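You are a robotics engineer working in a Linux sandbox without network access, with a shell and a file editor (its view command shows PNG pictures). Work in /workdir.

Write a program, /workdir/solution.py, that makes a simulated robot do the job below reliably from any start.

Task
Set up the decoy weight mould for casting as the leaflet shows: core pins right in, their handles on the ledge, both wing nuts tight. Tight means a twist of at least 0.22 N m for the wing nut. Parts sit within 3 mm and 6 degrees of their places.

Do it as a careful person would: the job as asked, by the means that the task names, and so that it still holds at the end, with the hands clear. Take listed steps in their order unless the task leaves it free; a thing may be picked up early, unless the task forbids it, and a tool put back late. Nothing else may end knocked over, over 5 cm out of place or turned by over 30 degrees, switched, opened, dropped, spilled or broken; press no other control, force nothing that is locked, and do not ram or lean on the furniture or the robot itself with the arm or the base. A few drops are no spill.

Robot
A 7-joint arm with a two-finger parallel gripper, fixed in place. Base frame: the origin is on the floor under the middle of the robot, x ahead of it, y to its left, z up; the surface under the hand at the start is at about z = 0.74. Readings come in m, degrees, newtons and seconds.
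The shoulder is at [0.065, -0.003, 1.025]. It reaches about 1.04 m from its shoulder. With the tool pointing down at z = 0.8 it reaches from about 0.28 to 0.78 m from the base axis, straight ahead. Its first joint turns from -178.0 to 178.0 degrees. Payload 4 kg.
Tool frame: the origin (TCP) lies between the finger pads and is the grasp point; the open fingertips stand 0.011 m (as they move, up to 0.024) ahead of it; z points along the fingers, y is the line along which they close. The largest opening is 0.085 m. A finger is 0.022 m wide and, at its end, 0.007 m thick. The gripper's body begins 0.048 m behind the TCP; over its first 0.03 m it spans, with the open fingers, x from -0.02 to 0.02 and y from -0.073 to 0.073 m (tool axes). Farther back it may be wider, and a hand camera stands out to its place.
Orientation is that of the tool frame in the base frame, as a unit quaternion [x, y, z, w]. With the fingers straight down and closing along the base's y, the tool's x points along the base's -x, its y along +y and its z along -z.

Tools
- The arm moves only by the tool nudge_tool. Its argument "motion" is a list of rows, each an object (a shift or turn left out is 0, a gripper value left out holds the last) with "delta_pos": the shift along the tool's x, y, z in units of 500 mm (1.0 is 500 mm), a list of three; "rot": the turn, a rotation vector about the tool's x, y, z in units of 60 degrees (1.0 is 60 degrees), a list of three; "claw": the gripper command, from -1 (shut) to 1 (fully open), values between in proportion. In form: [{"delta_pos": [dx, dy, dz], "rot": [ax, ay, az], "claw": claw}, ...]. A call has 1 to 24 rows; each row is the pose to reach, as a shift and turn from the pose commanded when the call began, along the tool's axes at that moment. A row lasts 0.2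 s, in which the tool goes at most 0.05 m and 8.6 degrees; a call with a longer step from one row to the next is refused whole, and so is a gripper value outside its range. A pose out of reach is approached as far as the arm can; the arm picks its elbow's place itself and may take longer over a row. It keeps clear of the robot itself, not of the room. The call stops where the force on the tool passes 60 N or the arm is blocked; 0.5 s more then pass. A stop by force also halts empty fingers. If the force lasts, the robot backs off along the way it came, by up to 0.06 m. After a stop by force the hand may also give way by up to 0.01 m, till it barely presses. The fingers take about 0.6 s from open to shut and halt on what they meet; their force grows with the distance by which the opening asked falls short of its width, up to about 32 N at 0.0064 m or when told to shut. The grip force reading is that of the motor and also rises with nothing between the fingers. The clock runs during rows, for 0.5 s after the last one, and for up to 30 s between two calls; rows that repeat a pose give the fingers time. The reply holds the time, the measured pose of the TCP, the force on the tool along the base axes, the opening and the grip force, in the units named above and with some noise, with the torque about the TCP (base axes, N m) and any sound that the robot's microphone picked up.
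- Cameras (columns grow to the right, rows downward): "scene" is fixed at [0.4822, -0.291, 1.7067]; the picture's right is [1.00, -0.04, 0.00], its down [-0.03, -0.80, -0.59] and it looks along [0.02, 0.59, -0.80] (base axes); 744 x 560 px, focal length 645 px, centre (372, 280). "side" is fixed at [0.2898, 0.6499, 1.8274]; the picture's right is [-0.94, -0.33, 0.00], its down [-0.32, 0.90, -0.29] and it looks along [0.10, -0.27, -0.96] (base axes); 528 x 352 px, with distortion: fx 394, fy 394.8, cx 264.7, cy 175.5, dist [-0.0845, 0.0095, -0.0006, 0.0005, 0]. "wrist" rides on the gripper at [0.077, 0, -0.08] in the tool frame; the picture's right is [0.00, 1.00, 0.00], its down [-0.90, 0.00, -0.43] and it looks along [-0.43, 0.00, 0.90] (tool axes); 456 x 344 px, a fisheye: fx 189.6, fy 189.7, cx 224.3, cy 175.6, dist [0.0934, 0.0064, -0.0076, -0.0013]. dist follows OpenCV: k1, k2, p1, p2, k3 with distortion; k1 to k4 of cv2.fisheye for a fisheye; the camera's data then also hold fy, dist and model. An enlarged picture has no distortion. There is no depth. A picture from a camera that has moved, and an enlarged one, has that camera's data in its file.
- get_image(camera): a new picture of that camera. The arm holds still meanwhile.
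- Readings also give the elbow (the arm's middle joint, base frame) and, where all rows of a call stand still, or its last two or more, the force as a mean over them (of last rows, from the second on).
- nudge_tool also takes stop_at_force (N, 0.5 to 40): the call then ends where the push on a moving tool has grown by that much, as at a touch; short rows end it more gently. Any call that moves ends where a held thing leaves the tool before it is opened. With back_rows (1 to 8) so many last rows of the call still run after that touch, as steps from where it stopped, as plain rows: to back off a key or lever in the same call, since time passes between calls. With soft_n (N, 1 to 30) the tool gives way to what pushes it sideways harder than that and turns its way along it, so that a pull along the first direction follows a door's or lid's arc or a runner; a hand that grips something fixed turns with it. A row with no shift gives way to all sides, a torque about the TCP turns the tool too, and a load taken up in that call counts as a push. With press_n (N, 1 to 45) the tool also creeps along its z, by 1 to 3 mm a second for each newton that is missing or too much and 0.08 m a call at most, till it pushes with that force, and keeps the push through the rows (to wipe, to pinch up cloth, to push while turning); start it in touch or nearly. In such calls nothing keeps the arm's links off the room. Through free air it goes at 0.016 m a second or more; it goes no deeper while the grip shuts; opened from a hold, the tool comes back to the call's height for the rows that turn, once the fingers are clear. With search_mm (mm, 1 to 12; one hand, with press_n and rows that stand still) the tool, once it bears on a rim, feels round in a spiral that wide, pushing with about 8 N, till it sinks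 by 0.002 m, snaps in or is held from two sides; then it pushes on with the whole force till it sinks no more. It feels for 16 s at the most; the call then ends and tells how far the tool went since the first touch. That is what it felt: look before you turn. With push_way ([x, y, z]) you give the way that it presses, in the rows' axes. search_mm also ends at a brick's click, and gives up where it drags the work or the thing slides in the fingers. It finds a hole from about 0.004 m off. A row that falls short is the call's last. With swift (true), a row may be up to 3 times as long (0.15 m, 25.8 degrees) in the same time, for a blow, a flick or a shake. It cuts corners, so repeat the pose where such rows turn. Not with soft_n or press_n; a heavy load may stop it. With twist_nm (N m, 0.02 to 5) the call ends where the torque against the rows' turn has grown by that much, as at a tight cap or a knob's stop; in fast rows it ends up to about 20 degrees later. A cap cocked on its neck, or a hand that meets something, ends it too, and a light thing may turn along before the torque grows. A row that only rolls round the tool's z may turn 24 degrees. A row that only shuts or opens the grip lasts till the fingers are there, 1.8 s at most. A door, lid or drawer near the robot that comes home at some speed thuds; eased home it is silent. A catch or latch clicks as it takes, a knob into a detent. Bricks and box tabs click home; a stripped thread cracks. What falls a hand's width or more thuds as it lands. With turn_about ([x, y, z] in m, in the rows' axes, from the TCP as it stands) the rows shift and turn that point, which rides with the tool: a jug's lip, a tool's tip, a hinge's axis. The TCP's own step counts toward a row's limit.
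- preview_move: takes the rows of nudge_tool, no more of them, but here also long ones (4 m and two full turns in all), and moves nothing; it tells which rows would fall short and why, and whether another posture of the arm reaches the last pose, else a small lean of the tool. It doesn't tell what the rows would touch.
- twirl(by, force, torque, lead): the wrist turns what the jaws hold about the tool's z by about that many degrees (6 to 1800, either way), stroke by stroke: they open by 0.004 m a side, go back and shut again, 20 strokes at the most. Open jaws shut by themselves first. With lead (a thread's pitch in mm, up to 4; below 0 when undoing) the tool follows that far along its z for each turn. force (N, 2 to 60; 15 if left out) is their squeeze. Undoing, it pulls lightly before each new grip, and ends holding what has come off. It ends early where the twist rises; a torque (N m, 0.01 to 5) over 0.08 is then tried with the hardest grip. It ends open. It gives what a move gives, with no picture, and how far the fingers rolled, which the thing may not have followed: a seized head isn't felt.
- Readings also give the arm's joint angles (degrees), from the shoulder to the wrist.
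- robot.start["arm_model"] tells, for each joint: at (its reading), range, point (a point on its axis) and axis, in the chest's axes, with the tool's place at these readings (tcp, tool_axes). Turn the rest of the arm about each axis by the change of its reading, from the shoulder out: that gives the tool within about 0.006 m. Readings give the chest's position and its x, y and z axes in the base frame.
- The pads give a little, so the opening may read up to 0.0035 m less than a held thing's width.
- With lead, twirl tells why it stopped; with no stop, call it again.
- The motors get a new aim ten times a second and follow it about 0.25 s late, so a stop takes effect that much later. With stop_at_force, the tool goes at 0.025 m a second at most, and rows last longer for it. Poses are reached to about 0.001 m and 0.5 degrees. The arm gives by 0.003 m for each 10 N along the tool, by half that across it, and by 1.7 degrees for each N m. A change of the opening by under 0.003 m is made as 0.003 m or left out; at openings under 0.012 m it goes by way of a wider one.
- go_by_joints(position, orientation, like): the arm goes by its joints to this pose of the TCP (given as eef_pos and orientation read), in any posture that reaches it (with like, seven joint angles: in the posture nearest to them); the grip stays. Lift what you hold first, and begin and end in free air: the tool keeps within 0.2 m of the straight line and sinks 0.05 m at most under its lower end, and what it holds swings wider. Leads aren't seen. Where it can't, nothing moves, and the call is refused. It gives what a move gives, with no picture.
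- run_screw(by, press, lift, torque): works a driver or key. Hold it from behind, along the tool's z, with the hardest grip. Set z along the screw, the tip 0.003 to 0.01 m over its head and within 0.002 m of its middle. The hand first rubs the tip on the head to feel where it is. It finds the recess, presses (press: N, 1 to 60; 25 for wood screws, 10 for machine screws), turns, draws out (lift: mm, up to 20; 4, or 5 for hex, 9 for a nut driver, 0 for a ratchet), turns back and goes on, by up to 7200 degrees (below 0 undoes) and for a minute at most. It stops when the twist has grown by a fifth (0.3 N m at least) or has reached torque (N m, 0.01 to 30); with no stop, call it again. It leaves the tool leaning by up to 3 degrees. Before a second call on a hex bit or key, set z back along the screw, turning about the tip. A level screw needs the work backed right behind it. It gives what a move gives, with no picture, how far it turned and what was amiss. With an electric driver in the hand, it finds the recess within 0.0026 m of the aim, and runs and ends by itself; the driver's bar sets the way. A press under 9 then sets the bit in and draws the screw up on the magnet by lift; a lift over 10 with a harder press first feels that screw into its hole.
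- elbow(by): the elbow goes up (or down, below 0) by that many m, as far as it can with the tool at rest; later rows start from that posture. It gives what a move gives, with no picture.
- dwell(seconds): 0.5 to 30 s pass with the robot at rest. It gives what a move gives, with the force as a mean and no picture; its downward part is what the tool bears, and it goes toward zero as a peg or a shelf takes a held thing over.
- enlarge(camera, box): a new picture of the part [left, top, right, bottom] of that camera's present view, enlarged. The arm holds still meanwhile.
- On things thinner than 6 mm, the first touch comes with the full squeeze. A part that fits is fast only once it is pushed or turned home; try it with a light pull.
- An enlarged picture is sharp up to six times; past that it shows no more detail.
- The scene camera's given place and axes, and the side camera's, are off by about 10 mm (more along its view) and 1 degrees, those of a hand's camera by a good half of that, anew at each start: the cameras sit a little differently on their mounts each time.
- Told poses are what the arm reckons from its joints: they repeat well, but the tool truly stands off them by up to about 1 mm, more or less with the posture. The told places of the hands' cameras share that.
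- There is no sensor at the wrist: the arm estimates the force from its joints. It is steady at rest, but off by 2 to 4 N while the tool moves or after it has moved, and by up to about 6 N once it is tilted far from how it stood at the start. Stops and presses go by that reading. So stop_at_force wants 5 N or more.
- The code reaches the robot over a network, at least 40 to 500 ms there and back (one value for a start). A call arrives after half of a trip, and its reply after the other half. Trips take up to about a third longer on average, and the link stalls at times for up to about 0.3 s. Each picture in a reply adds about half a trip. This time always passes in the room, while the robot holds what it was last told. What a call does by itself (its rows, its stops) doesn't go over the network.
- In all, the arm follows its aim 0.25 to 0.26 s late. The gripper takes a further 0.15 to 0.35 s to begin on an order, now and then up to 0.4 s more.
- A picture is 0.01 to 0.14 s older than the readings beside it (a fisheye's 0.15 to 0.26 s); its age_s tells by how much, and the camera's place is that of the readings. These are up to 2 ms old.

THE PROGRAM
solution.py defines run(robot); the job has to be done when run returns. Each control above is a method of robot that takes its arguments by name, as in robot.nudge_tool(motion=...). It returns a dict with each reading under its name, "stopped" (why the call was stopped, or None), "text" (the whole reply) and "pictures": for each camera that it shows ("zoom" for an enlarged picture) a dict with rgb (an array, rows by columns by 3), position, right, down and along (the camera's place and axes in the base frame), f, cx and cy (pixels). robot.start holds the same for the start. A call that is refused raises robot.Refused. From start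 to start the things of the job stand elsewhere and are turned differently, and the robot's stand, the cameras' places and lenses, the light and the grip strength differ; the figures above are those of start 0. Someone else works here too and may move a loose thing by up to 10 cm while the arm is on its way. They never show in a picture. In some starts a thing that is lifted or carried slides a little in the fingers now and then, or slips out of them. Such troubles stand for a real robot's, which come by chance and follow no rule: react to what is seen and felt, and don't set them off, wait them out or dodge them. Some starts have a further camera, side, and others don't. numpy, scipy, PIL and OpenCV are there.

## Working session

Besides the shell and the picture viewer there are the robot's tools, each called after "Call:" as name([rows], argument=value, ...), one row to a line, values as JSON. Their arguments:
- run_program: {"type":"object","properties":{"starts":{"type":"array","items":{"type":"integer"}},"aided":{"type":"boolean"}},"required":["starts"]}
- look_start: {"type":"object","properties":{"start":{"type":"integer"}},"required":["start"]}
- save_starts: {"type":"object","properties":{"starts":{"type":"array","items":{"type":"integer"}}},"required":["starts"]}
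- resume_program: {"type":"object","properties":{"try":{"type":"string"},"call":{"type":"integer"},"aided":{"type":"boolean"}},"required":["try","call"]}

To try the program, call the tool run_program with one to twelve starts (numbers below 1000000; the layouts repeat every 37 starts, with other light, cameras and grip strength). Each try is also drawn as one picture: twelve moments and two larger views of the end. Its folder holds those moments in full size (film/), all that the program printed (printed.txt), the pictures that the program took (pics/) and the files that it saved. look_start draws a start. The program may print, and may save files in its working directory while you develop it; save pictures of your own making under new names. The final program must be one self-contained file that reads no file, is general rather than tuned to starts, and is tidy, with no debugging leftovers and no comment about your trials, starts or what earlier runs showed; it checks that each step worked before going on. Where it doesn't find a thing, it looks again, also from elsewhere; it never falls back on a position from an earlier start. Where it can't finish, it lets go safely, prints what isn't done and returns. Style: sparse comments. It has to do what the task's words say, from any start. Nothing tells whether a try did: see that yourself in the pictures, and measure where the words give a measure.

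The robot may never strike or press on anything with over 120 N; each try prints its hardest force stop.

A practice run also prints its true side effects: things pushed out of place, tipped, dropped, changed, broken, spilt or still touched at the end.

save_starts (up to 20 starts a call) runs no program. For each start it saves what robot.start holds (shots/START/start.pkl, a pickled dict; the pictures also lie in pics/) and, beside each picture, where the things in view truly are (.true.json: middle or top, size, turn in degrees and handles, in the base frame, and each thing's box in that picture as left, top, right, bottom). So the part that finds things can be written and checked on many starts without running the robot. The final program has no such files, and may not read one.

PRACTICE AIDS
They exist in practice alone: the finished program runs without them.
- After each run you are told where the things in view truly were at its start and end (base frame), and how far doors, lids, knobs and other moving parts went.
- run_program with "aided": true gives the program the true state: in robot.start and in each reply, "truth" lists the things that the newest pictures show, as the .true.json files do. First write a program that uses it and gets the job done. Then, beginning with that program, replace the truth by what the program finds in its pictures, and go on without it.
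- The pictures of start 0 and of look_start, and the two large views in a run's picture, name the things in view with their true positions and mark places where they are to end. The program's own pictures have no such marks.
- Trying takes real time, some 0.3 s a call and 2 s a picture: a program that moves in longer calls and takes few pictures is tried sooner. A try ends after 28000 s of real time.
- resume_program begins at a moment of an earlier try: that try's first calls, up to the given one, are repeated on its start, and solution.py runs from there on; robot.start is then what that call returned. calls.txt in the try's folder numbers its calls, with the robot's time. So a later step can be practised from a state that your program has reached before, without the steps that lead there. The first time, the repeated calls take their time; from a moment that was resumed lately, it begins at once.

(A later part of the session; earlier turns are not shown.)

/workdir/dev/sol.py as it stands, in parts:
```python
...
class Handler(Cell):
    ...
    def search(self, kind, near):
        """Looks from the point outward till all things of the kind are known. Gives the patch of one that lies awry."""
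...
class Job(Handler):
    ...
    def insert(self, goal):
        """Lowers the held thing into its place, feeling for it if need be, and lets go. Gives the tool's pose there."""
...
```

```bash
cd /workdir && cat src/c_things.py
```

```text
class Solid:
    """A box, or with taper a cone's stump about z, whose radius grows by that much for each m of height."""

    def __init__(self, pose, half, taper=None):
        self.pose, self.half, self.taper = pose, np.array(half), taper

    def at(self, pose):
        return Solid(pose * self.pose, self.half, self.taper)

    def distance(self, points):
        q = self.pose.local(points)
        d = np.abs(q) - self.half
        if self.taper is not None:
            radius = self.half[0] + self.taper * q[..., 2].clip(*self.half[2] * PAIR)
            d[..., 0], d[..., 1] = np.hypot(q[..., 0], q[..., 1]) - radius, -1
        return np.linalg.norm(np.maximum(d, 0), axis=-1) + np.minimum(d.max(-1), 0)

    def balls(self):
        """Spheres (x, y, z, radius) that fill it."""
        r = max(self.half.min(), 0.0025)
        steps = [np.linspace(r - h, h - r, int(2 * (h - r) / r + 1.9)) if h > r else [0] for h in self.half]
        centres = self.pose(lattice(*steps))
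        return np.c_[centres, np.full(len(centres), 1.15 * r)]

    def corners(self, margin):
        x, y, z = self.half + margin
        if self.taper is None:
            return self.pose(lattice(x * PAIR, y * PAIR, z * PAIR))
        return self.pose(circles(*[(x + self.taper * h, h) for h in z * PAIR], n=12)[:, :3])

    def flanks(self, eye, n=8):
        """The two straight edges that a round solid shows to the eye."""
        e = self.pose.local(eye)
        cosine = (self.half[0] + self.taper * e[2]) / max(np.hypot(*e[:2]), 1e-6)
        if abs(cosine) > 0.9:
            return np.zeros((0, 6))
        ends = [[(self.half[0] + self.taper * z) * heading(bearing(e) + a) + z * EZ for z in self.half[2] * PAIR]
                for a in np.arccos(cosine) * PAIR]
        return placed(np.vstack([segment(a, b, n) for a, b in ends]), self.pose)


def box(x, y, z0, z1, at=(0, 0)):
    return Solid(Pose([*at, (z0 + z1) / 2]), [x, y, (z1 - z0) / 2])


def cone(r0, r1, z0, z1, at=(0, 0)):
    return Solid(Pose([*at, (z0 + z1) / 2]), [(r0 + r1) / 2, (r0 + r1) / 2, (z1 - z0) / 2], (r1 - r0) / (z1 - z0))


def circles(*sizes, n=24):
    return np.vstack([arc(z * EZ, r, n) for r, z in sizes])


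def polyline(corners, step):
    return np.vstack([segment(a, b, int(np.linalg.norm(np.subtract(b, a)) / step) + 1)
                      for a, b in zip(corners, corners[1:])])


def frame(x, y, z, step):
    return polyline([[x, y, z], [-x, y, z], [-x, -y, z], [x, -y, z], [x, y, z]], step)


def unhidden(edges, eye, solids):
    """The edges that no solid hides from the eye."""
    way = eye - edges[:, :3]
    way /= np.linalg.norm(way, axis=1, keepdims=True)
    rays = edges[:, None, :3] + way[:, None] * np.geomspace(0.001, 0.07, 22)[:, None]
    free = np.ones(len(edges), bool)
    for solid in solids:
        free[free] = solid.distance(rays[free]).min(1) > -0.0002
    return edges[free]


def lying(height, tilt=90, axis=EY):
    return Pose(height * EZ, turn(tilt * DEG * axis))


# A way that a thing can lie: its pose over the bench, the turn in degrees after which it looks alike, and the
# marks that it shows, as (colour, points).
Rest = namedtuple('Rest', 'pose period marks')
# Where the fingers take a thing, its width there, and how far the fingertips pass that point.
Hold = namedtuple('Hold', 'point width past')


class Thing:
    """A thing on the bench. Its origin lies under its middle as it stands upright.

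    places: where its kind goes on the mould, turned by any multiple of spin. entry: how far above its place it
    first meets the mould. sure: the share of its outline that must lie on edges for it to count as seen.
    size: its rough radius. area: what it covers from above. roll: the hand's best roll when fitting it.
    play: how far from its place it may be seen. stood: its pose over the bench when let go to stand it up.
    """
    name, colour, count, solids, rests, rims = '', 'steel', 0, [], [], np.zeros((0, 6))
    round, axis, size, height, roll, most_lean, play = True, 0, 0.0, 0.0, 0.0, np.pi, 0.003
    stood = lying(0, 0)

    def __init__(self, pose, rest=0, score=0.0):
        self.pose, self.rest, self.score = pose, rest, score
        self.share, self.done = 0.0, False

    def shape(self):
        return [solid.at(self.pose) for solid in self.solids]

    def middle(self):
        return self.pose(self.height / 2 * EZ)

    def outline(self, eye):
        flanks = [solid.flanks(eye) for solid in self.solids if solid.taper is not None]
        return unhidden(np.vstack([self.rims] + flanks), eye, self.solids)

    def caught(self, width):
        return -0.0045 < width - self.hold.width < 0.002


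class Pin(Thing):
    name, count = 'guide pin', 2
    size, height, area, sure = 0.005, 0.032, 0.0003, 0.32
    places, spin, entry = PIN_HOLES - 0.016 * EZ, 15, 0.016
    hold = Hold(0.025 * EZ, 0.0098, 0.006)
    solids = [cone(0.0049, 0.0049, 0.0012, 0.0308)]
    rims = circles((0.0037, 0.032), (0.0049, 0.0308), (0.0049, 0.0012), (0.0037, 0))
    rests = [
        Rest(lying(0, 0), 0, [('grey', circles((0.0022, 0.032), n=6)), ('-grey', circles((0.008, 0.032), n=12))]),
        Rest(lying(0.0049), 180, [('grey', segment([-0.0049, 0, 0.003], [-0.0049, 0, 0.029], 10)),
                                  ('-grey', lattice([0], [0], [-0.009, -0.007, -0.005, 0.037, 0.039, 0.041])),
                                  ('-grey', lattice([0], 0.009 * PAIR, np.linspace(0.0032, 0.0288, 5)))])]


class Core(Thing):
    name, count, colour, round, axis = 'core pin', 4, 'red', False, 1
    size, height, area, sure, play = 0.02, 0.016, 0.00055, 0.45, 0.002
    places, spin, entry = CAVITIES + [0, -0.0447, -0.008], 360, 0.008
    hold = Hold(0.008 * EZ, 0.016, 0.005)
    solids = [box(0.008, 0.018, 0.002, 0.014), box(0.006, 0.016, 0, 0.016),
              cone(0.0025, 0.0025, 0.018, 0.073).at(lying(0.008, -90, EX))]
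    rims = np.vstack([frame(0.006, 0.016, 0.016, 0.003)] + [frame(0.008, 0.018, z, 0.003) for z in (0.014, 0.002)])
    rests = [Rest(lying(0, 0), 360, [('red', frame(0.005, 0.015, 0.015, 0.005)),
                                     ('-red', frame(0.013, 0.023, 0.01, 0.008)),
                                     ('steel', segment([0, 0.024, 0.009], [0, 0.068, 0.009]))])]


class Top(Thing):
    name, count, round, most_lean = 'mould top', 1, False, 25 * DEG
    size, height, area, sure = 0.06, TOP_THICK, 0.01, 0.45
    places, spin, entry = np.zeros((1, 3)), 180, STUD_TOP
    hold = Hold(0.017 * EZ, 0.052, 0.006)
    solids = [box(0.105, 0.026, 0, TOP_THICK)]
    rims = np.vstack([frame(0.1046, 0.0257, TOP_THICK, 0.006)]
                     + [arc(hole + TOP_THICK * EZ, r, 20) for holes, r in
                        ((PIN_HOLES, 0.0053), (STUDS, 0.0047), (CAVITIES, 0.0062)) for hole in holes])
    rests = [Rest(lying(0, 0), 180, [('grey', frame(0.101, 0.022, TOP_THICK, 0.015)),
                                     ('-grey', frame(0.11, 0.031, TOP_THICK, 0.015))])]


class Collar(Thing):
    name, count, colour = 'brass collar', 2, 'brass'
    size, height, area, sure = 0.011, 0.008, 0.00035, 0.32
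    places, spin, entry = STUDS + TOP_THICK * EZ, 15, STUD_TOP - TOP_THICK
    hold = Hold(0.004 * EZ, 0.022, 0.003)
    solids = [cone(0.011, 0.011, 0.0004, 0.0076)]
    rims = circles((0.0052, 0.008), (0.0108, 0.0078), (0.011, 0.0004), n=32)
    rests = [Rest(lying(0, 0), 0, [('brass', circles((0.0082, 0.008), n=12)),
                                   ('-brass', circles((0.016, 0.005), n=12))])]


class Nut(Thing):
    name, count, round, roll, most_lean = 'wing nut', 2, False, 80 * DEG, 9 * DEG
    size, height, area, sure = 0.018, 0.02, 0.00035, 0.36
    places, spin, entry = STUDS + 0.03 * EZ, 15, STUD_TOP - 0.03
    hub, tips = Hold(0.006 * EZ, 0.016, 0.0045), Hold(0.014 * EZ, 0.039, 0.005)
    stood = lying(0.009, 16, EX)
    solids = [cone(0.0085, 0.007, 0, 0.012), box(0.0155, 0.002, 0.006, 0.0115)] + [
        box(0.003, 0.001, 0.013, 0.019, (x, 0)) for x in 0.0165 * PAIR]
    wing = [(0.008, 0.0037), (0.0155, 0.0065), (0.0196, 0.014), (0.0183, 0.0193), (0.014, 0.02), (0.0075, 0.0123)]
    rims = circles((0.007, 0.012), (0.00425, 0.012), (0.0085, 0))
    rests = [
        Rest(lying(0, 0), 180, [
            ('steel', circles((0.0056, 0.012), n=10)),
            ('-steel', circles((0.0015, 0.012), n=3)),
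            ('-steel', np.vstack([arc(0.012 * EZ, 0.012, 4, a, a + 2) for a in (0.57, 3.71)])),
            ('steel', lattice([-0.017, -0.015, 0.015, 0.017], [0], [0.0197]))]),
        Rest(lying(0.0084, 97, EX), 360, [
            ('steel', lattice(0.002 * PAIR, [0.007], [0.002, 0.006, 0.01])),
            ('steel', np.vstack([lattice(x * PAIR, [0.002], [z])
                                 for x, z in ((0.011, 0.009), (0.015, 0.012), (0.016, 0.017))])),
            ('-steel', lattice([-0.005, 0, 0.005], [0], [0.018])),
            ('-steel', lattice([-0.018, -0.013, 0.013, 0.018], [0], [0]))])]

    @property
    def hold(self):
        return self.tips if self.rest else self.hub

    def caught(self, width):
        # Squeezed by its wing tips, it tends to roll till the fingers meet its hub.
        return self.hub.width - 0.0045 < width < self.hold.width + 0.002

    def outline(self, eye):
        wings = [polyline([[s * r, y, z] for r, z in self.wing[first:]], 0.002) for s in PAIR
                 for y, first in ((np.sign(eye[1]) * 0.0019, 0), (-np.sign(eye[1]) * 0.0017, 2))]
        return np.vstack([Thing.outline(self, eye), unhidden(np.vstack(wings), eye, self.solids[:1])])


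class Cup(Thing):
    name, count, colour = 'pouring cup', 4, 'copper'
    size, height, area, sure = 0.013, 0.03, 0.0006, 0.38
    places, spin, entry = CAVITIES + 0.0135 * EZ, 15, 0.0085
    hold = Hold(0.024 * EZ, 0.0255, 0.007)
    solids = [cone(0.0058, 0.0058, 0, 0.008), cone(0.011, 0.0131, 0.008, 0.03)]
    rims = circles((0.0131, 0.03), (0.0111, 0.03), (0.011, 0.008), (0.0058, 0), n=32)
    rests = [
        Rest(lying(0, 0), 0, [('copper', circles((0.005, 0.03), (0.0105, 0.03), n=12)),
                              ('-copper', circles((0.017, 0.027), n=16))]),
        Rest(lying(0.0103, 84.5), 360, [('copper', lattice([0], [-0.008, 0, 0.008], [0.011, 0.019, 0.027])),
                                        ('copper', segment([0, -0.005, 0.002], [0, 0.005, 0.002], 3)),
                                        ('-copper', lattice([0], 0.012 * PAIR, [0, 0.002])),
                                        ('-copper', lattice([0], 0.017 * PAIR, [0.0133, 0.02, 0.0267]))])]


class Block(Thing):
    name, count, round = 'pin block', 1, False
    size, height, sure = 0.06, 0.013, 0.3
    solids = [box(0.1, 0.0425, 0, 0.013)]
    rims = frame(0.1, 0.0425, 0.013, 0.006)
    rests = [Rest(lying(0, 0), 180, [('pale', frame(0.096, 0.038, 0.013, 0.015)),
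                                     ('-pale', frame(0.105, 0.047, 0.013, 0.015))])]


class Stray(Thing):
    """A thing that lies awry, known only by the patch that it covers; the fingers close across yaw."""
    round = False

    def __init__(self, kind, patch, yaw):
        middle = flat(patch.mean(0), yaw)
        x, y, _ = middle.local(patch).T
        low, high = np.percentile(y[np.abs(x) < 0.012], (1, 99))
        super().__init__(middle * Pose([0, (low + high) / 2, -0.008]))
        length = 0.075 if kind is Core else np.abs(x).max()
        self.kind, self.name, self.hold = kind, kind.name, Hold(0.008 * EZ, high - low, 0.007)
        self.solids = [box(length, max(np.abs(y).max(), 0.01), -0.3 * length, 0.02)]

    def caught(self, width):
        return width > 0.003


class Base(Thing):
    """The mould's lower half; its origin is the middle of its face."""
    solids = [box(0.13, 0.0565, -FACE, -0.018, (0, -0.0155)), box(0.105, 0.026, -0.018, 0),
              box(0.066, 0.0195, -0.018, -0.008, (0, -0.0465))]
    solids += [cone(0.004, 0.004, 0, STUD_TOP, stud[:2]) for stud in STUDS]
    rims = np.vstack([arc(hole, 0.0051, 24) for hole in PIN_HOLES] + [arc(s + STUD_TOP * EZ, 0.003, 16) for s in STUDS]
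                     + [arc([x, y, -0.0165], 0.00435, 12) for x in 0.119 * PAIR for y in (-0.061, 0.033)]
                     + [arc(c, r, 8, -1.1, 1.1, 0.017) for c in CAVITIES for r in 0.011 * PAIR])

    def outline(self, eye):
        edges = [self.rims]
        for s in PAIR:
            if s * eye[0] < 0.09:
                edges += [segment([s * 0.1046, -0.023, 0], [s * 0.1046, 0.023, 0], 10),
                          segment([s * 0.13, -0.068, -0.0194], [s * 0.13, 0.037, -0.0194], 10)]
            if s * eye[1] < 0.015:
                edges += [segment([-0.1, s * 0.0257, 0], [0.1, s * 0.0257, 0], 30)]
        return np.vstack(edges)


class Leaflet(Thing):
    """Its origin is the middle of its foot."""
    half, slant = 0.21, 0.297 * np.array([0, np.sin(30 * DEG), np.cos(30 * DEG)])
    solids = [Solid(Pose(slant / 2, turn(-30 * DEG * EX)) * Pose([0, 0.03, 0]), [0.215, 0.034, 0.152]),
              box(0.215, 0.11, -0.005, 0.005, (0, 0.11))]


KINDS = Top, Block, Core, Cup, Collar, Nut, Pin
```

```bash
cd /workdir && ls runs | tr '\n' ' ' | cut -c1-2500; echo; cat dev/log.sh dev/sum.sh dev/ed.py; grep -h " plan " runs/0{1,2,3}*/say.txt | awk '{for(i=1;i<=NF;i++) if($i=="lean"){print $(i-2),$(i-1),$(i+1)}}' | sort | uniq -c | sort -k2,3 -k4n | head -70
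```

```text
001_start0 003_start0 004_start0 005_start0 006_start8 006_start9 007_start1 007_start13 007_start2 007_start5 008_start5 009_start5 010_start5 011_start5 012_start5 013_start5 014_start5 015_start5 016_start5 016_start8 017_start0 017_start13 017_start17 017_start2 017_start8 017_start9 018_start9 019_start0 019_start13 019_start8 019_start9 020_start1 020_start3 021_start18 022_start18 022_start3 023_start18 024_start37 024_start41 024_start46 024_start54 025_start80 025_start81 025_start84 025_start85 025_start86 025_start88 026_start113 026_start116 026_start119 026_start126 026_start127 026_start130 027_start119 028_start148 028_start149 028_start151 028_start156 028_start161 028_start166 029_start161 029_start193 029_start194 029_start198 029_start200 029_start235 030_start200 031_start225 031_start230 031_start231 031_start272 032_start227 032_start228 032_start232 032_start240 

#!/bin/bash
# usage: log.sh RUN:START [from_call] [to_call]  -- compact log
d=$(ls -d /workdir/runs/$(printf %03d ${1%%:*})_start${1##*:}); 
awk -v a=${2:-0} -v b=${3:-99999} '{c=substr($1,3)+0} c>=a&&c<=b' $d/say.txt | grep -v 'travel gap' | sed -E 's/ t[0-9]+ r[0-9]+\]/]/; s/ to \[[^]]*\]//; s/ T \[[^]]*\]//; s/ q \[[^]]*\]//; s/stop_at_force/saf/' | cut -c1-${W:-190}
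#!/bin/bash
# usage: sum.sh RUN  -- troubles and oddities of each start of a run
for d in /workdir/runs/$(printf %03d $1)_start*; do echo "== $(basename $d) $(tail -1 $d/say.txt | cut -d']' -f1)] $(tail -1 $d/printed.txt | cut -c1-120)"
grep -E "TROUBLE|draw|stopped in|thud|crack|lean -?[1-9]|twist.* [3-6]$" $d/say.txt | grep -v "force on the tool changed" | sed -E 's/ t[0-9]+ r[0-9]+\]/]/; s/ to \[[^]]*\]//; s/ T \[[^]]*\]//; s/ q \[[^]]*\]//' | cut -c1-${W:-150} | head -${N:-25}; done
def edit(p,pairs):
    p='/workdir/src/'+p; s=open(p).read()
    for a,b in pairs:
        if isinstance(a,tuple):
            i=s.index(a[0]); j=s.index(a[1],i) if a[1] else len(s); s=s[:i]+b+s[j:]
        else:
            assert s.count(a)==1,(p,a,s.count(a)); s=s.replace(a,b)
    open(p,'w').write(s)
     63 brass collar 0
      7 brass collar 4
      9 brass collar 8
      2 brass collar 18
      3 brass collar 24
      3 core pin -18
      2 core pin -13
    313 core pin 0
      1 core pin 18
      1 core pin 37
      1 guide pin -22
     11 guide pin -18
      2 guide pin -13
      1 guide pin -8
     94 guide pin 0
      1 guide pin 4
      1 guide pin 8
      1 guide pin 13
      3 guide pin 18
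      1 guide pin 30
      2 guide pin 52
     21 mould top 0
      4 mould top 4
      3 mould top 8
      6 mould top 13
      1 mould top 18
     82 mould top 24
      1 mould top 30
      1 mould top 37
      1 pouring cup -18
     11 pouring cup -13
    140 pouring cup 0
      4 pouring cup 4
      5 pouring cup 8
      6 pouring cup 13
      1 pouring cup 18
      2 wing nut -13
      7 wing nut -8
     93 wing nut 0
      6 wing nut 4
      8 wing nut 13
      3 wing nut 18
      4 wing nut 24
      1 wing nut 30
      1 wing nut 37
      5 wing nut 52
```

```bash
cd /workdir && grep -n -B14 -A10 "arm was blocked" runs/032_start228/say.txt | cut -c1-260 | head -60
```

```text
194-[c131 t278 r272] travel gap [0.02] top 0.1646
195-[c132 t282 r273] rows 4  to [0.375,0.0267,0.8522] err [0.2,0.1,-0.2] [0.,-0.2,-0.] F [-0.71,0.95,0.47] T [-0.23,-0.02,0.18] w 0.0848 q [-4,126,34,-2]  ['hardest press of base, trunk or arm so far: 34 N']
196-[c133 t282 r276] scan 35 [('guide pin', 1, [1.0, 0.36], [-122.0, -187.1, -11.0])]
197-[c133 t282 r276] STATE guide pin 0 rest 1 ('truth', [-0.0, -0.9, 0.0], -80.0, 90)
198-[c133 t282 r277] plan guide pin lean -18 slack 0.018 cost 1.331
199-[c133 t282 r277] travel gap [0.03] top 0.1116
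200-[c134 t286 r279] rows 5  to [0.4351,0.0342,0.8074] err [-0.,-0.5,-0.4] [-0.3,0.5,0.2] F [-0.3,1.2,1.1] T [-0.26,0.01,0.27] w 0.0449 q [-4,100,58,1]  ['hardest press of base, trunk or arm so far: 34 N']
201-[c135 t286 r279] standoff 36 guide pin snap [0.88,-0.17,0.] 0.4541 both [0.08,0.1,-1.,0.,0.,-26.14] 0.4657 ('truth', [-0.0, -0.9, 0.0], -80.0, 90)
202-[c136 t287 r280] rows 3  to [0.4354,0.0335,0.7884] err [-0.3,0.5,-0.4] [-0.1,0.,-0.1] F [-0.23,0.23,0.57] T [-0.06,0.08,0.11] w 0.0281 q [-4,101,55,0]  ['hardest press of base, trunk or arm so far: 34 N']
203-[c137 t289 r281] rows 5 {'stop_at_force': 8} to [0.4354,0.0335,0.7664] err [0.2,-0.3,0.3] [-0.1,0.,-0.1] F [0.2,0.6,1.1] T [-0.16,0.24,0.14] w 0.0281 q [-4,101,52,0]  ['hardest press of base, trunk or arm so far: 34 N']
204-[c138 t291 r282] rows 3  to [0.4354,0.0335,0.7664] err [0.2,-0.3,0.4] [-0.1,0.,-0.1] F [0.32,0.57,1.15] T [-0.17,0.24,0.14] w 0.0096 q [-4,101,52,0]  ['hardest press of base, trunk or arm so far: 34 N']
205-[c138 t291 r282] gripped 0.0096 off [-0.03,0.33,-0.42]
206-[c139 t292 r284] rows 5 {'stop_at_force': 20} to [0.4355,0.0332,0.7868] err [0.5,-0.1,0.6] [0.,0.,0.] F [-0.8,0.2,0.2] T [-0.16,0.03,0.03] w 0.0096 q [-4,100,55,0]  ['hardest press of base, trunk or arm so far: 34 N']
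207-[c139 t292 r284] travel gap [0.06,0.87,0.07,1.24,1.93,3.36] top 0.0555
208:[c140 t297 r289] rows 21  to [0.4103,0.0095,0.7896] err [2.1,1.3,1.5] [-3.6,6.8,-1.2] F [-0.8,1.1,0.8] T [-0.35,0.38,-0.19] w 0.0096 q [-59,123,25,100] stopped in row 19: the arm was blocked ['the upper arm leant on something, up to 35 N', 'hardest press o
209:[c141 t298 r290] rows 4  to [0.4124,0.0108,0.8212] err [0.2,2.1,-23.9] [0.4,0.2,-0.] F [-0.5,1.3,-2.4] T [-0.06,0.12,-0.26] w 0.0096 q [-60,123,25,99] stopped in row 3: the arm was blocked ['the upper arm leant on something, up to 50 N', 'hardest press of 
210-[c141 t298 r290] TROUBLE the arm was stopped on its way
211-[c141 t298 r290] travel gap [0.02,0.44,0.04,0.97,1.82,2.88] top 0.05717
212-[c142 t300 r292] rows 5  to [0.4141,0.0116,0.7913] err [0.,-0.5,0.5] [-0.3,-0.,0.] F [-0.27,0.22,-1.72] T [-0.05,-0.02,-0.13] w 0.0096 q [-59,122,25,100]  ['the upper arm leant on something, up to 26 N', 'hardest press of base, trunk or arm so far: 41 N']
213-[c143 t302 r294] rows 11 {'stop_at_force': 6} to [0.4141,0.0116,0.7596] err [0.2,-0.5,14.7] [0.1,-0.2,-0.2] F [0.3,0.,-2.4] T [0.,0.02,-0.01] w 0.0096 q [-58,121,25,101] stopped in row 8: the force on the tool changed by as much as was asked ['the upper ar
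214-[c144 t304 r296] rows 3  to [0.4141,0.0116,0.7743] err [0.1,-0.1,0.] [0.2,0.4,-0.2] F [-0.27,-0.02,-2.65] T [0.06,-0.01,-0.03] w 0.0144 q [-58,121,24,100]  ['the upper arm leant on something, up to 44 N', 'hardest press of base, trunk or arm so far: 44 N']
215:[c145 t305 r297] rows 5  to [0.4142,0.0115,0.8143] err [-0.5,5.6,-29.2] [1.1,-0.1,0.2] F [-0.3,0.9,-1.9] T [0.02,0.17,-0.05] w 0.0144 q [-59,122,25,100] stopped in row 3: the arm was blocked (upper arm on something outside) ['the upper arm leant on somethi
216-[c145 t305 r297] travel gap [0.05] top 0.1645
217:[c146 t306 r297] rows 15  to [0.3974,0.0283,0.9046] err [16.2,-6.1,-109.9] [44.,-55.1,47.6] F [-1.,-0.6,-2.] T [0.09,0.14,-0.1] w 0.0852 q [-60,123,25,99] stopped in row 2: the arm was blocked (upper arm on something outside) ['the upper arm leant on somet
218:[c147 t307 r298] rows 4  to [0.4136,0.0222,0.8248] err [-1.,6.,-19.7] [1.,0.2,0.1] F [-1.2,0.9,-1.2] T [-0.04,0.09,-0.4] w 0.0852 q [-60,124,24,98] stopped in row 3: the arm was blocked (upper arm on something outside) ['the upper arm leant on something, u
```

```bash
cd /workdir && ls runs/032_start228 runs/032_start228/film; sed -n 138,150p runs/032_start228/calls.txt | cut -c1-220; grep -n "leant on" runs/*/say.txt | cut -d: -f1 | uniq -c; grep -l "hardest press" runs/*/say.txt; grep -n -m3 -B12 "hardest press" runs/032_start228/say.txt | cut -c1-250 | tail -22
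```

```text
runs/032_start228:
calls.txt
e033.pkl
film
film.png
pics
printed.txt
say.txt
solution.py
v001.pkl
v002.pkl
v003.pkl
v004.pkl
v005.pkl
v006.pkl
v007.pkl
v008.pkl
v009.pkl
v010.pkl
v011.pkl
v012.pkl
v013.pkl
v014.pkl
v015.pkl
v016.pkl
v017.pkl
v018.pkl
v019.pkl
v020.pkl
v021.pkl
v022.pkl
v023.pkl
v024.pkl
v025.pkl
v026.pkl
v027.pkl
v028.pkl
v029.pkl
v030.pkl
v031.pkl
v032.pkl
v033.pkl
v034.pkl
v035.pkl
v036.pkl

runs/032_start228/film:
00_0s.png
01_22s.png
02_43s.png
03_63s.png
04_89s.png
05_109s.png
06_132s.png
07_162s.png
08_192s.png
09_227s.png
10_271s.png
11_307s.png
138 290.7 s nudge_tool
139 292.4 s nudge_tool
140 296.9 s nudge_tool
141 298.0 s nudge_tool
142 299.8 s nudge_tool
143 302.0 s nudge_tool
144 303.7 s nudge_tool
145 304.9 s nudge_tool
146 305.9 s nudge_tool
147 307.0 s nudge_tool
     12 runs/032_start228/say.txt
runs/032_start228/say.txt
80-[c53 t116 r125] travel gap [0.03] top 0.1116
81-[c54 t120 r126] rows 5  to [0.4432,-0.0084,0.8074] err [0.1,-0.3,-0.2] [-0.1,-0.1,-0.] F [-1.6,0.1,1.2] T [-0.24,-0.2,0.03] w 0.0451 q [12,99,59,3]  
82-[c55 t120 r127] standoff 21 guide pin snap [0.16,-0.11,0.] 0.4921 both [0.43,-0.15,0.33,0.,0.,-16.46] 0.4191 ('truth', [0.1, -1.2, 0.0], -101.0, 90)
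83-[c56 t121 r128] rows 3  to [0.4435,-0.0091,0.7897] err [-0.2,0.4,-0.] [0.2,0.2,0.2] F [-0.75,0.62,-0.19] T [-0.12,-0.05,0.17] w 0.0283 q [11,99,57,3]  
84-[c57 t123 r129] rows 5 {'stop_at_force': 8} to [0.4435,-0.0091,0.7677] err [-0.2,-0.,0.3] [-0.3,0.,0.1] F [0.3,1.6,1.6] T [-0.38,-0.05,0.24] w 0.0283 q [11,100,54,3]  
85-[c58 t125 r130] rows 3  to [0.4435,-0.0091,0.7677] err [-0.1,-0.1,0.6] [-0.3,-0.1,0.1] F [0.16,1.37,2.15] T [-0.39,-0.05,0.24] w 0.0092 q [11,100,54,3]  
86-[c58 t125 r130] gripped 0.0092 off [-0.22,0.13,-0.54]
87-[c59 t126 r132] rows 5 {'stop_at_force': 20} to [0.4434,-0.0092,0.7883] err [0.,-0.1,0.4] [0.,0.,0.] F [0.1,0.6,-0.9] T [-0.21,0.06,0.08] w 0.0092 q [11,100,56,3]  
88-[c59 t126 r132] travel gap [0.08,0.16,0.07,0.99,1.69,2.85] top 0.05489
89-[c60 t132 r137] rows 24  to [0.4659,-0.0777,0.7894] err [-0.1,0.5,-0.1] [0.1,0.1,0.1] F [0.09,-0.98,-2.17] T [-0.05,0.15,-0.03] w 0.0092 q [-53,114,29,132]  ['the upper arm leant on something, up to 4 N']
90-[c61 t134 r139] rows 7 {'stop_at_force': 6} to [0.4659,-0.0777,0.7704] err [0.1,-1.5,1.5] [-0.4,-0.1,-0.] F [0.2,-0.6,1.6] T [-0.3,0.27,-0.04] w 0.0092 q [-52,112,29,133]  ['the upper arm leant on something, up to 21 N']
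91-[c62 t136 r140] rows 3  to [0.4659,-0.0777,0.7704] err [0.2,-1.3,-0.1] [-0.8,-0.2,0.] F [0.79,-0.05,-0.42] T [-0.26,0.25,0.07] w 0.0149 q [-52,112,29,134]  ['the upper arm leant on something, up to 21 N']
92:[c63 t137 r141] rows 5  to [0.4661,-0.079,0.8103] err [0.2,-0.6,0.3] [-0.,0.1,-0.] F [0.5,-1.1,-1.6] T [0.,0.24,-0.16] w 0.0149 q [-55,115,29,130]  ['the upper arm leant on something, up to 50 N', 'hardest press of base, trunk or arm so far: 34 N'
93-[c63 t137 r141] travel gap [0.05] top 0.1115
94:[c64 t141 r143] rows 14  to [0.441,-0.0558,0.8516] err [0.4,0.7,-0.2] [-0.4,-0.2,-0.] F [-0.88,0.7,0.01] T [-0.11,-0.14,0.15] w 0.0852 q [28,115,42,18]  ['hardest press of base, trunk or arm so far: 34 N']
95-[c65 t141 r144] scan 22 [('guide pin', 0, [1.0, 0.63], [-59.5, -278.3, 0.1])]
96-[c65 t141 r144] STATE guide pin 1 rest 0 ('truth', [-0.5, -0.7, -0.1], -115.0, 0)
97-[c66 t143 r145] elbow [0.3,26.,11.6,114.7,-7.4,39.8,7.5]
98-[c66 t143 r145] travel gap [0.03] top 0.1109
99:[c67 t144 r146] rows 4  to [0.3694,-0.0412,0.8462] err [-1.,0.1,0.3] [0.,0.2,-0.3] F [-1.,0.79,-0.43] T [-0.03,-0.21,-0.01] w 0.0852 q [11,128,33,8]  ['hardest press of base, trunk or arm so far: 34 N']
```

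View /workdir/runs/032_start228/film/11_307s.png

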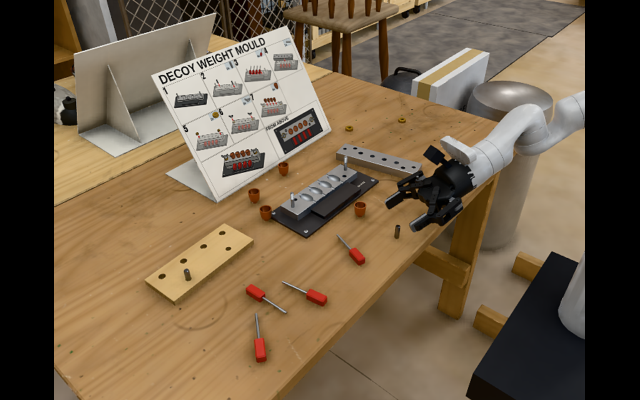

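```bash
cd /workdir && python3 - <<'E'
import pickle,glob,numpy as np
np.set_printoptions(precision=3,suppress=True,linewidth=170)
s=pickle.load(open(sorted(glob.glob('shots/*/start.pkl'))[0],'rb'))
m=s['arm_model']
print({k:(v if k!='joints' else None) for k,v in m.items()} if isinstance(m,dict) else m)
for j in m['joints']: print(j)
E
ls shots | tr '\n' ' '; cat runs/032_start228/printed.txt | tail -5
```

```text
{'at': [60.56, 16.66, -3.05, 83.28, 0.98, 80.08, 116.19], 'range': [[-175.0, 175.0], [-126.0, 126.0], [-175.0, 175.0], [2.0, 145.0], [-175.0, 175.0], [-117.0, 117.0], [-175.0, 175.0]], 'point': [[0.06, 0.0, -0.1284], [0.0647, -0.0026, 0.0], [0.0999, 0.0468, 0.2015], [0.1238, 0.1021, 0.4032], [0.2093, 0.2889, 0.3674], [0.2555, 0.3825, 0.3491], [0.2555, 0.3825, 0.1817]], 'axis': [[0.0, 0.0, 1.0], [-0.8709, 0.4915, 0.0], [-0.1409, -0.2497, -0.958], [-0.8947, 0.4464, 0.0153], [-0.4374, -0.8826, 0.1723], [-0.8961, 0.4438, -0.0016], [-0.0014, 0.0008, 1.0]], 'slides': [False, False, False, False, False, False, False], 'tcp': [0.2557, 0.3824, 0.0396], 'tool_axes': [[-1.0, 0.0027, -0.0014], [0.0027, 1.0, -0.0008], [0.0014, -0.0008, -1.0]]}
0 1 10 11 12 13 14 15 16 17 18 19 2 3 4 5 6 7 8 9     self.travel(pose, OPEN)
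    ~~~~~~~~~~~^^^^^^^^^^^^
  File "solution.py", line 1030, in travel
    raise Trouble('the arm was stopped on its way')
<run_path>.Trouble: the arm was stopped on its wayTraceback (most recent call last):
  File "<stdin>", line 6, in <module>
KeyError: 'joints'
```

```bash
cd /workdir && cat > dev/kin.py <<'E'
import pickle,numpy as np
from scipy.spatial.transform import Rotation as Rot
m=pickle.load(open('/workdir/shots/0/start.pkl','rb'))['arm_model']
AT=np.array(m['at']);P=np.array(m['point'])+[0,0,1.0249];A=np.array(m['axis']);TCP=np.array(m['tcp'])+[0,0,1.0249];TR=np.array(m['tool_axes']).T
def fk(q):
    R=np.eye(3);t=np.zeros(3);pts=[];axs=[]
    for i in range(7):
        p=R@P[i]+t;a=R@A[i];pts.append(p);axs.append(a)
        r=Rot.from_rotvec(a/np.linalg.norm(a)*np.radians(q[i]-AT[i])).as_matrix()
        R=r@R;t=r@(t-p)+p
    return R@TCP+t,R@TR,np.array(pts),np.array(axs)
E
python3 - <<'E'
import sys;sys.path.insert(0,'/workdir/dev')
from kin import *
from scipy.optimize import least_squares
np.set_printoptions(precision=3,suppress=True,linewidth=170)
for tgt,(q3,q4,q6,q7) in (([0.4124,0.0108,0.791],(-59,123,25,100)),([0.4659,-0.0777,0.7894],(-53,114,29,132))):
    seen=set()
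    for k in range(40):
        g=np.random.default_rng(k)
        f=lambda x: fk([x[0],x[1],q3,q4,x[2],q6,q7])[0]-tgt
        r=least_squares(f,g.uniform([-90,-20,-170],[90,110,170]))
        if r.cost<1e-7:
            q=[r.x[0],r.x[1],q3,q4,r.x[2],q6,q7];p,R,pts,_=fk(q)
            key=tuple(np.round(pts[3],2))
            if key not in seen: seen.add(key);print(np.round(q),'lean',np.degrees(np.arccos(-R[2,2])).round(),'z',R[:,2],'elbow',pts[3],'wrist',pts[5])
E
cat runs/032_start228/pics/000_scene.json | head -c 400; ls runs/032_start228/pics | head -5
```

```text
[-75.  69. -59. 123.  19.  25. 100.] lean 48.0 z [ 0.212  0.709 -0.672] elbow [ 0.156 -0.378  1.182] wrist [ 0.347 -0.209  0.999]
[-102.  108.  -59.  123.   19.   25.  100.] lean 83.0 z [ 0.573  0.81  -0.123] elbow [-0.032 -0.391  0.9  ] wrist [ 0.235 -0.24   0.829]
[-67.  55. -53. 114.  24.  29. 132.] lean 30.0 z [ 0.217  0.449 -0.867] elbow [ 0.189 -0.318  1.268] wrist [ 0.399 -0.217  1.058]
[-135.  145.  -53.  114.   24.   29.  132.] lean 108.0 z [0.883 0.35  0.314] elbow [-0.121 -0.17   0.685] wrist [ 0.193 -0.186  0.692]
[-95.  93. -53. 114. -22.  29. 132.] lean 79.0 z [ 0.665  0.724 -0.183] elbow [ 0.016 -0.418  1.006] wrist [ 0.26  -0.302  0.846]
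[-107.  114.  -53.  114.  -22.   29.  132.] lean 96.0 z [0.802 0.589 0.098] elbow [-0.059 -0.369  0.862] wrist [ 0.217 -0.26   0.759]
{"position": [0.071, 0.6816, 1.4071], "right": [-0.7709, -0.6369, 0.0], "down": [-0.3886, 0.4703, -0.7923], "along": [0.5047, -0.6108, -0.6101], "f": 654.9, "cx": 372.0, "cy": 280.0, "age_s": 0.039}000_scene.json
000_scene.png
000_side.json
000_side.png
000_wrist.json
```

```bash
cd /workdir && python3 - <<'E'
import re,glob
for f in sorted(glob.glob('runs/0[23]*/say.txt')):
    out=[];last='';prev=0
    for l in open(f):
        if ' plan ' in l or 'gather' in l or 'draw' in l: last=l.split('] ',1)[1].strip()[:38]
        m=re.search(r' q \[([-\d,]+)\]',l)
        if m:
            q=list(map(int,m.group(1).split(',')))
            if abs(q[0])>38 and (not out or out[-1][0]!=last): out.append((last,l.split()[0][1:],q))
    if out: print(f.split('/')[1],'; '.join(f'{c} {a} {q}' for a,c,q in out)[:420])
E
```

```text
020_start1 c460 plan wing nut lean 0 slack 0.018 cost  [44, 73, 67, -64]; c814 gather pouring cup width 0.02755 z -2. [42, 116, 38, -96]
020_start3 c40  [42, 104, 61, 17]
022_start18 c167 plan core pin lean 0 slack 0.018 cost  [-44, 98, 51, 59]; c454 plan wing nut lean 0 slack 0.018 cost  [39, 100, 50, -33]
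022_start3 c386 plan wing nut lean 0 slack 0.018 cost  [47, 72, 69, -64]; c561 plan pouring cup lean -13 slack 0.018  [-39, 111, 41, 156]
023_start18 c578 plan pouring cup lean -13 slack 0.018  [61, 74, 55, -68]
024_start37 c107 plan core pin lean 0 slack 0.018 cost  [40, 104, 47, -47]; c270 plan wing nut lean 0 slack 0.018 cost  [47, 73, 68, -63]
024_start41 c136 plan core pin lean 0 slack 0.018 cost  [49, 87, 61, -120]; c245 plan wing nut lean 0 slack 0.018 cost  [46, 83, 62, -61]; c320 plan wing nut lean 4 slack 0.018 cost  [42, 67, 69, -73]
024_start46 c269 plan wing nut lean 0 slack 0.018 cost  [-40, 50, 76, 71]
024_start54 c268 plan wing nut lean 0 slack 0.018 cost  [43, 73, 67, -66]
025_start80 c5  [39, 77, 66, -62]; c108 plan core pin lean 0 slack 0.018 cost  [-44, 77, 63, 120]; c241 plan wing nut lean 0 slack 0.018 cost  [50, 75, 68, -62]
025_start81 c143 plan core pin lean 0 slack 0.018 cost  [-45, 94, 54, 80]; c264 plan wing nut lean 0 slack 0.018 cost  [40, 84, 60, -64]
025_start84 c112 plan core pin lean 0 slack 0.018 cost  [-52, 94, 57, 114]; c233 plan wing nut lean 0 slack 0.018 cost  [47, 72, 68, -64]
025_start85 c188 plan mould top lean 24 slack 0.018 cos [47, 106, 34, -56]; c244 plan wing nut lean 0 slack 0.018 cost  [-43, 98, 51, 44]; c485 plan pouring cup lean -13 slack 0.018  [59, 117, 28, -119]
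025_start86 c158 plan mould top lean 18 slack 0.018 cos [54, 84, 55, -58]; c247 plan wing nut lean 0 slack 0.018 cost  [48, 59, 75, -68]; c482 plan pouring cup lean -13 slack 0.018  [-52, 88, 64, -33]
025_start88 c112 plan core pin lean 0 slack 0.018 cost  [-46, 104, 50, 77]; c290 plan wing nut lean 0 slack 0.018 cost  [43, 85, 61, -62]
026_start113 c38  [42, 113, 58, 12]; c301 plan wing nut lean 0 slack 0.018 cost  [43, 101, 51, -44]
026_start116 c241 plan wing nut lean 0 slack 0.018 cost  [39, 85, 59, -64]
026_start119 c126 plan core pin lean 0 slack 0.018 cost  [-40, 96, 51, 97]
026_start126 c279 plan wing nut lean 0 slack 0.018 cost  [-42, 102, 50, 42]; c378 plan wing nut lean 4 slack 0.018 cost  [42, 77, 63, -72]; c463 plan pouring cup lean -18 slack 0.018  [48, 77, 47, -28]
026_start127 c226 plan wing nut lean 0 slack 0.018 cost  [50, 58, 77, -67]
026_start130 c261 plan wing nut lean 0 slack 0.018 cost  [44, 85, 60, -63]
027_start119 c284 plan wing nut lean 0 slack 0.018 cost  [47, 68, 71, -65]; c500 plan pouring cup lean -13 slack 0.018  [48, 92, 40, -135]
029_start161 c262 plan wing nut lean 0 slack 0.018 cost  [48, 56, 77, -55]
029_start193 c126 plan core pin lean 0 slack 0.018 cost  [-40, 96, 51, 96]; c290 plan wing nut lean 0 slack 0.018 cost  [51, 69, 72, -63]; c506 plan pouring cup lean -13 slack 0.018  [52, 93, 36, -130]
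029_start194 c279 plan wing nut lean 0 slack 0.018 cost  [-44, 51, 76, 69]; c515 plan pouring cup lean -13 slack 0.018  [-68, 94, 32, 103]
029_start198 c156 draw 0.8093 15 (0.026, 0) None [56, 49, 47, -27]; c170 plan mould top lean 24 slack 0.018 cos [51, 64, 63, -67]; c226 plan wing nut lean 0 slack 0.018 cost  [-41, 53, 75, 65]
029_start200 c283 plan wing nut lean 0 slack 0.018 cost  [40, 96, 53, -62]
029_start235 c245 plan wing nut lean 0 slack 0.018 cost  [-40, 54, 73, 73]
031_start225 c37 plan wing nut lean 13 slack 0.018 cost [41, 82, 53, -64]; c75 plan mould top lean 0 slack 0.018 cost [40, 78, 64, -51]; c193 plan wing nut lean 0 slack 0.018 cost  [47, 73, 69, -63]
031_start230 c102 plan wing nut lean 30 slack 0.018 cost [-44, 64, 68, 103]; c228 plan wing nut lean 0 slack 0.018 cost  [49, 69, 71, -64]
031_start231 c160 plan wing nut lean 0 slack 0.018 cost  [51, 53, 78, -69]; c313 plan wing nut lean 4 slack 0.018 cost  [39, 21, 90, -86]
031_start272 c87 gather wing nut width 0.01478 z 0.008  [-48, 94, 22, 56]; c240 plan wing nut lean 0 slack 0.018 cost  [-41, 54, 74, 70]; c354 plan wing nut lean 52 slack 0.018 cost [44, 68, 70, -113]; c444 plan wing nut lean 0 slack 0.018 cost  [-44, 32, 84, 78]
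032_start227 c58 plan guide pin lean -8 slack 0.018 cos [50, 125, -82, -34]; c104 plan wing nut lean -8 slack 0.018 cost [-61, 107, 28, 114]; c136 plan guide pin lean -18 slack 0.018 co [-56, 118, 27, 121]; c167 plan wing nut lean 0 slack 0.018 cost  [-56, 117, 18, 120]; c285 plan guide pin lean -13 slack 0.018 co [-42, 46, 78, 60]; c450 plan wing nut lean -13 slack 0.018 cos [-58, 63, 61, 110]; c465 plan wing nut lean 0 slack 0.
032_start228 c60 plan guide pin lean -18 slack 0.018 co [-53, 114, 29, 132]; c75 plan wing nut lean 0 slack 0.018 cost  [48, 119, 33, -26]; c140 plan guide pin lean -18 slack 0.018 co [-59, 123, 25, 100]
032_start232 c70 plan guide pin lean -18 slack 0.018 co [-65, 108, 29, 104]; c124 plan wing nut lean 0 slack 0.018 cost  [51, 88, 59, 5]; c211 plan guide pin lean -18 slack 0.018 co [-50, 108, 21, -29]; c229 plan wing nut lean 0 slack 0.018 cost  [41, 70, 75, -62]; c281 plan wing nut lean -8 slack 0.018 cost [-61, 106, 29, 116]; c299 plan wing nut lean 0 slack 0.018 cost  [-46, 86, 34, 121]; c387 plan guide pin lean -18 slack 0.0
032_start240 c34 plan guide pin lean 52 slack 0.018 cos [66, 133, 14, -77]; c60 plan guide pin lean 0 slack 0.018 cost [43, 74, 62, -86]; c108 plan guide pin lean -18 slack 0.018 co [66, 94, 31, -42]; c128 plan guide pin lean 52 slack 0.018 cos [53, 92, 35, -98]; c159 plan guide pin lean -18 slack 0.018 co [65, 94, 30, -43]
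```

```bash
cd /workdir && cat dev/t_mix.py dev/fake.py dev/st.py | cut -c1-200; cat build.py
```

```text
from fake import *
import sys, inspect
from multiprocessing import Pool
def one(seed):
    g=np.random.default_rng(seed); i=int(g.integers(20))
    c=fake(i,Job); old=c.base.pose
    yaw=(-45 if g.random()<.8 else -90)+g.uniform(-4,4)
    depth,lat=(g.uniform(.55,.735),g.uniform(.08,.32)) if yaw>-60 else (g.uniform(.5,.68),g.uniform(-.05,.28))
    F=flat([0,0,0],(-45 if yaw>-60 else -90)*DEG)
    M=flat(F([lat,depth,old.p[2]]),yaw*DEG)
    for t in c.things:
        t.pose=M*old.inv()*t.pose
        if isinstance(t,(Core,Nut)): t.pose=flat(t.pose.p,bearing(t.pose.R[:,0])+(g.uniform(0,6.28) if isinstance(t,Nut) else 0))
    c.spots=np.array([p for p in M(lattice(np.arange(-.4,.4,.03),np.arange(-.24,.1,.03),[-FACE])) if .36<apart(p,SHOULDER)<.67])
    c.arm=None; notes=[]
    def pick(thing,*a): c.held=thing; return True
    def set_down(goal,*a): c.held.pose=goal; c.held=None
    c.pick,c.set_down=pick,set_down
    for kind in (Pin,Core,Top,Collar,Nut,Cup):
        for k in range(kind.count):
            goals=[M*flat(kind.places[k],a*DEG) for a in range(0,360,kind.spin)]
            if not c.loose(kind): continue
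            t=min(c.loose(kind),key=lambda t:apart(t.middle(),goals[0].p))
            for attempt in range(6):
                plan=c.plan(t,goals,kind.entry+.008,kind.roll,kind.most_lean)
                if plan: break
                if kind is Top and apart(t.middle(),SHOULDER)>.7:
                    got={}
                    def close_in(*a): got.update(inspect.currentframe().f_back.f_locals); return False
                    c.close_in=close_in
                    try: b,way=c.draw_nearer(t,None)
                    except Trouble: break
                    if b: c.shift(b,None,way)
                    else: t.pose=got['poses'][-1]
                elif not c.shift(t,None):
                    gaps={o:min(s.distance(t.middle()) for s in o.shape()) for o in c.things if not o.done and o is not t and not isinstance(o,Block)}
                    o=min(gaps,key=gaps.get) if gaps else None
                    if o is None or gaps[o]>t.size+.04 or not c.shift(o,None,[t.middle()]): break
            if not plan: notes.append('%s%d r%.2f try%d'%(kind.__name__,k,apart(t.middle(),SHOULDER),attempt))
            t.pose=plan[2] if plan else goals[0]; t.done=True
    return seed,i,depth,lat,yaw,apart(M.p,SHOULDER),notes
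if __name__=='__main__':
    with Pool(2) as P: R=P.map(one,range(int(sys.argv[1])),4)
    print(len(R),'fail',sum(bool(x[-1]) for x in R))
    for x in sorted([x for x in R if x[-1]],key=lambda x:x[5])[:40]: print(x[0],x[1],'depth %.2f lat %.2f yaw %.0f r %.3f'%x[2:6],x[6])
from tools import *
LAY=pickle.load(open('/workdir/dev/layouts.pkl','rb'))
def fake(i,cls=None):
    c=object.__new__(cls or Handler); L=LAY[i]
    c.bench=BENCH; c.base=Base(Pose(*L['base'])); c.leaflet=Leaflet(Pose(*L['foot'])); c.base.done=c.leaflet.done=True
    c.things=[c.base,c.leaflet]; c.held=c.inside=c.lost=c.before=None; c.spots=np.zeros((0,3)); c.most_strain=STRAIN; c.setbacks=0
    K={k.name:k for k in KINDS}
    for u in L['things']:
        k=K.get(u['name'])
        if k is None: continue
        p=flat([*u['centre'][:2],u['foot_top_z'][0]],u['yaw']*DEG)
        if k is Core: p=p*Pose([0,-.0275,0])
        c.things.append(k(p,0,1.5))
    return c
def draw(c,extra=(),S=500):
    im=np.full((int(1.5*S),int(1.4*S),3),235,np.uint8); f=lambda p:(int((p[0]+.3)*S),int((1.0-p[1])*S))
    for r in (.3,.72): cv2.circle(im,f(SHOULDER),int(r*S),(180,180,180),1)
    for t in c.things:
        col={Top:(0,0,255),Base:(0,0,0),Leaflet:(0,160,0),Block:(200,200,100)}.get(type(t),(200,0,0))
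        for s in t.shape()[:3 if not isinstance(t,Leaflet) else 1]:
            P=s.pose(np.array(list(itertools.product(*[(-h,h) for h in s.half]))))
            cv2.polylines(im,[cv2.convexHull(np.array([f(p) for p in P]))],True,col,1)
    for pose in extra:
        cv2.polylines(im,[np.array([f(p) for p in pose(np.array([[.105,.026,0],[-.105,.026,0],[-.105,-.026,0],[.105,-.026,0]]))])],True,(255,0,255),1)
    return im
if __name__=='__main__':
    ims=[]
    for i in range(20):
        c=fake(i); t=c.loose(Top)
        if not t: print(i,'no top'); continue
        t=t[0]; M=c.base.pose; d=t.pose.p-SHOULDER
        plan=c.plan(t,[M*flat([0,0,0],a*DEG) for a in (0,180)],.046)
        print(i,'r %.3f'%np.hypot(*d[:2]),'angle from radial %.0f'%(wrap(bearing(t.pose.R[:,0])-bearing(d),np.pi)/DEG),'mould r %.3f'%apart(M.p,SHOULDER),'ang %.0f'%(wrap(bearing(M.R[:,0])-bearing(M.p
        if not plan: ims.append((i,draw(c)))
    mont.mont([a[1] for a in ims],'/workdir/m1.png',4,460,labels=[str(a[0]) for a in ims])
from fake import *
def state(r,call):
    d=pickle.load(open(f'{rundir(r)}/s{call:03d}.pkl','rb')); return sol._restore(Job,None,d)
import sys,glob,re
mode=sys.argv[1] if len(sys.argv)>1 else 'dbg'
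s='\n\n'.join(open(f).read().strip('\n')+'\n' for f in sorted(glob.glob('/workdir/src/*.py')))
if mode=='final':
    s=''.join(l for l in s.splitlines(True) if '#DBG' not in l)
else:
    s+='\n\n'+open('/workdir/dev/dbg.py').read()
    if mode=='exp': s+='\n\n'+open(sys.argv[2]).read()
open('/workdir/solution.py','w').write(s)
open('/workdir/dev/sol.py','w').write(s)
compile(s,'solution.py','exec')
```

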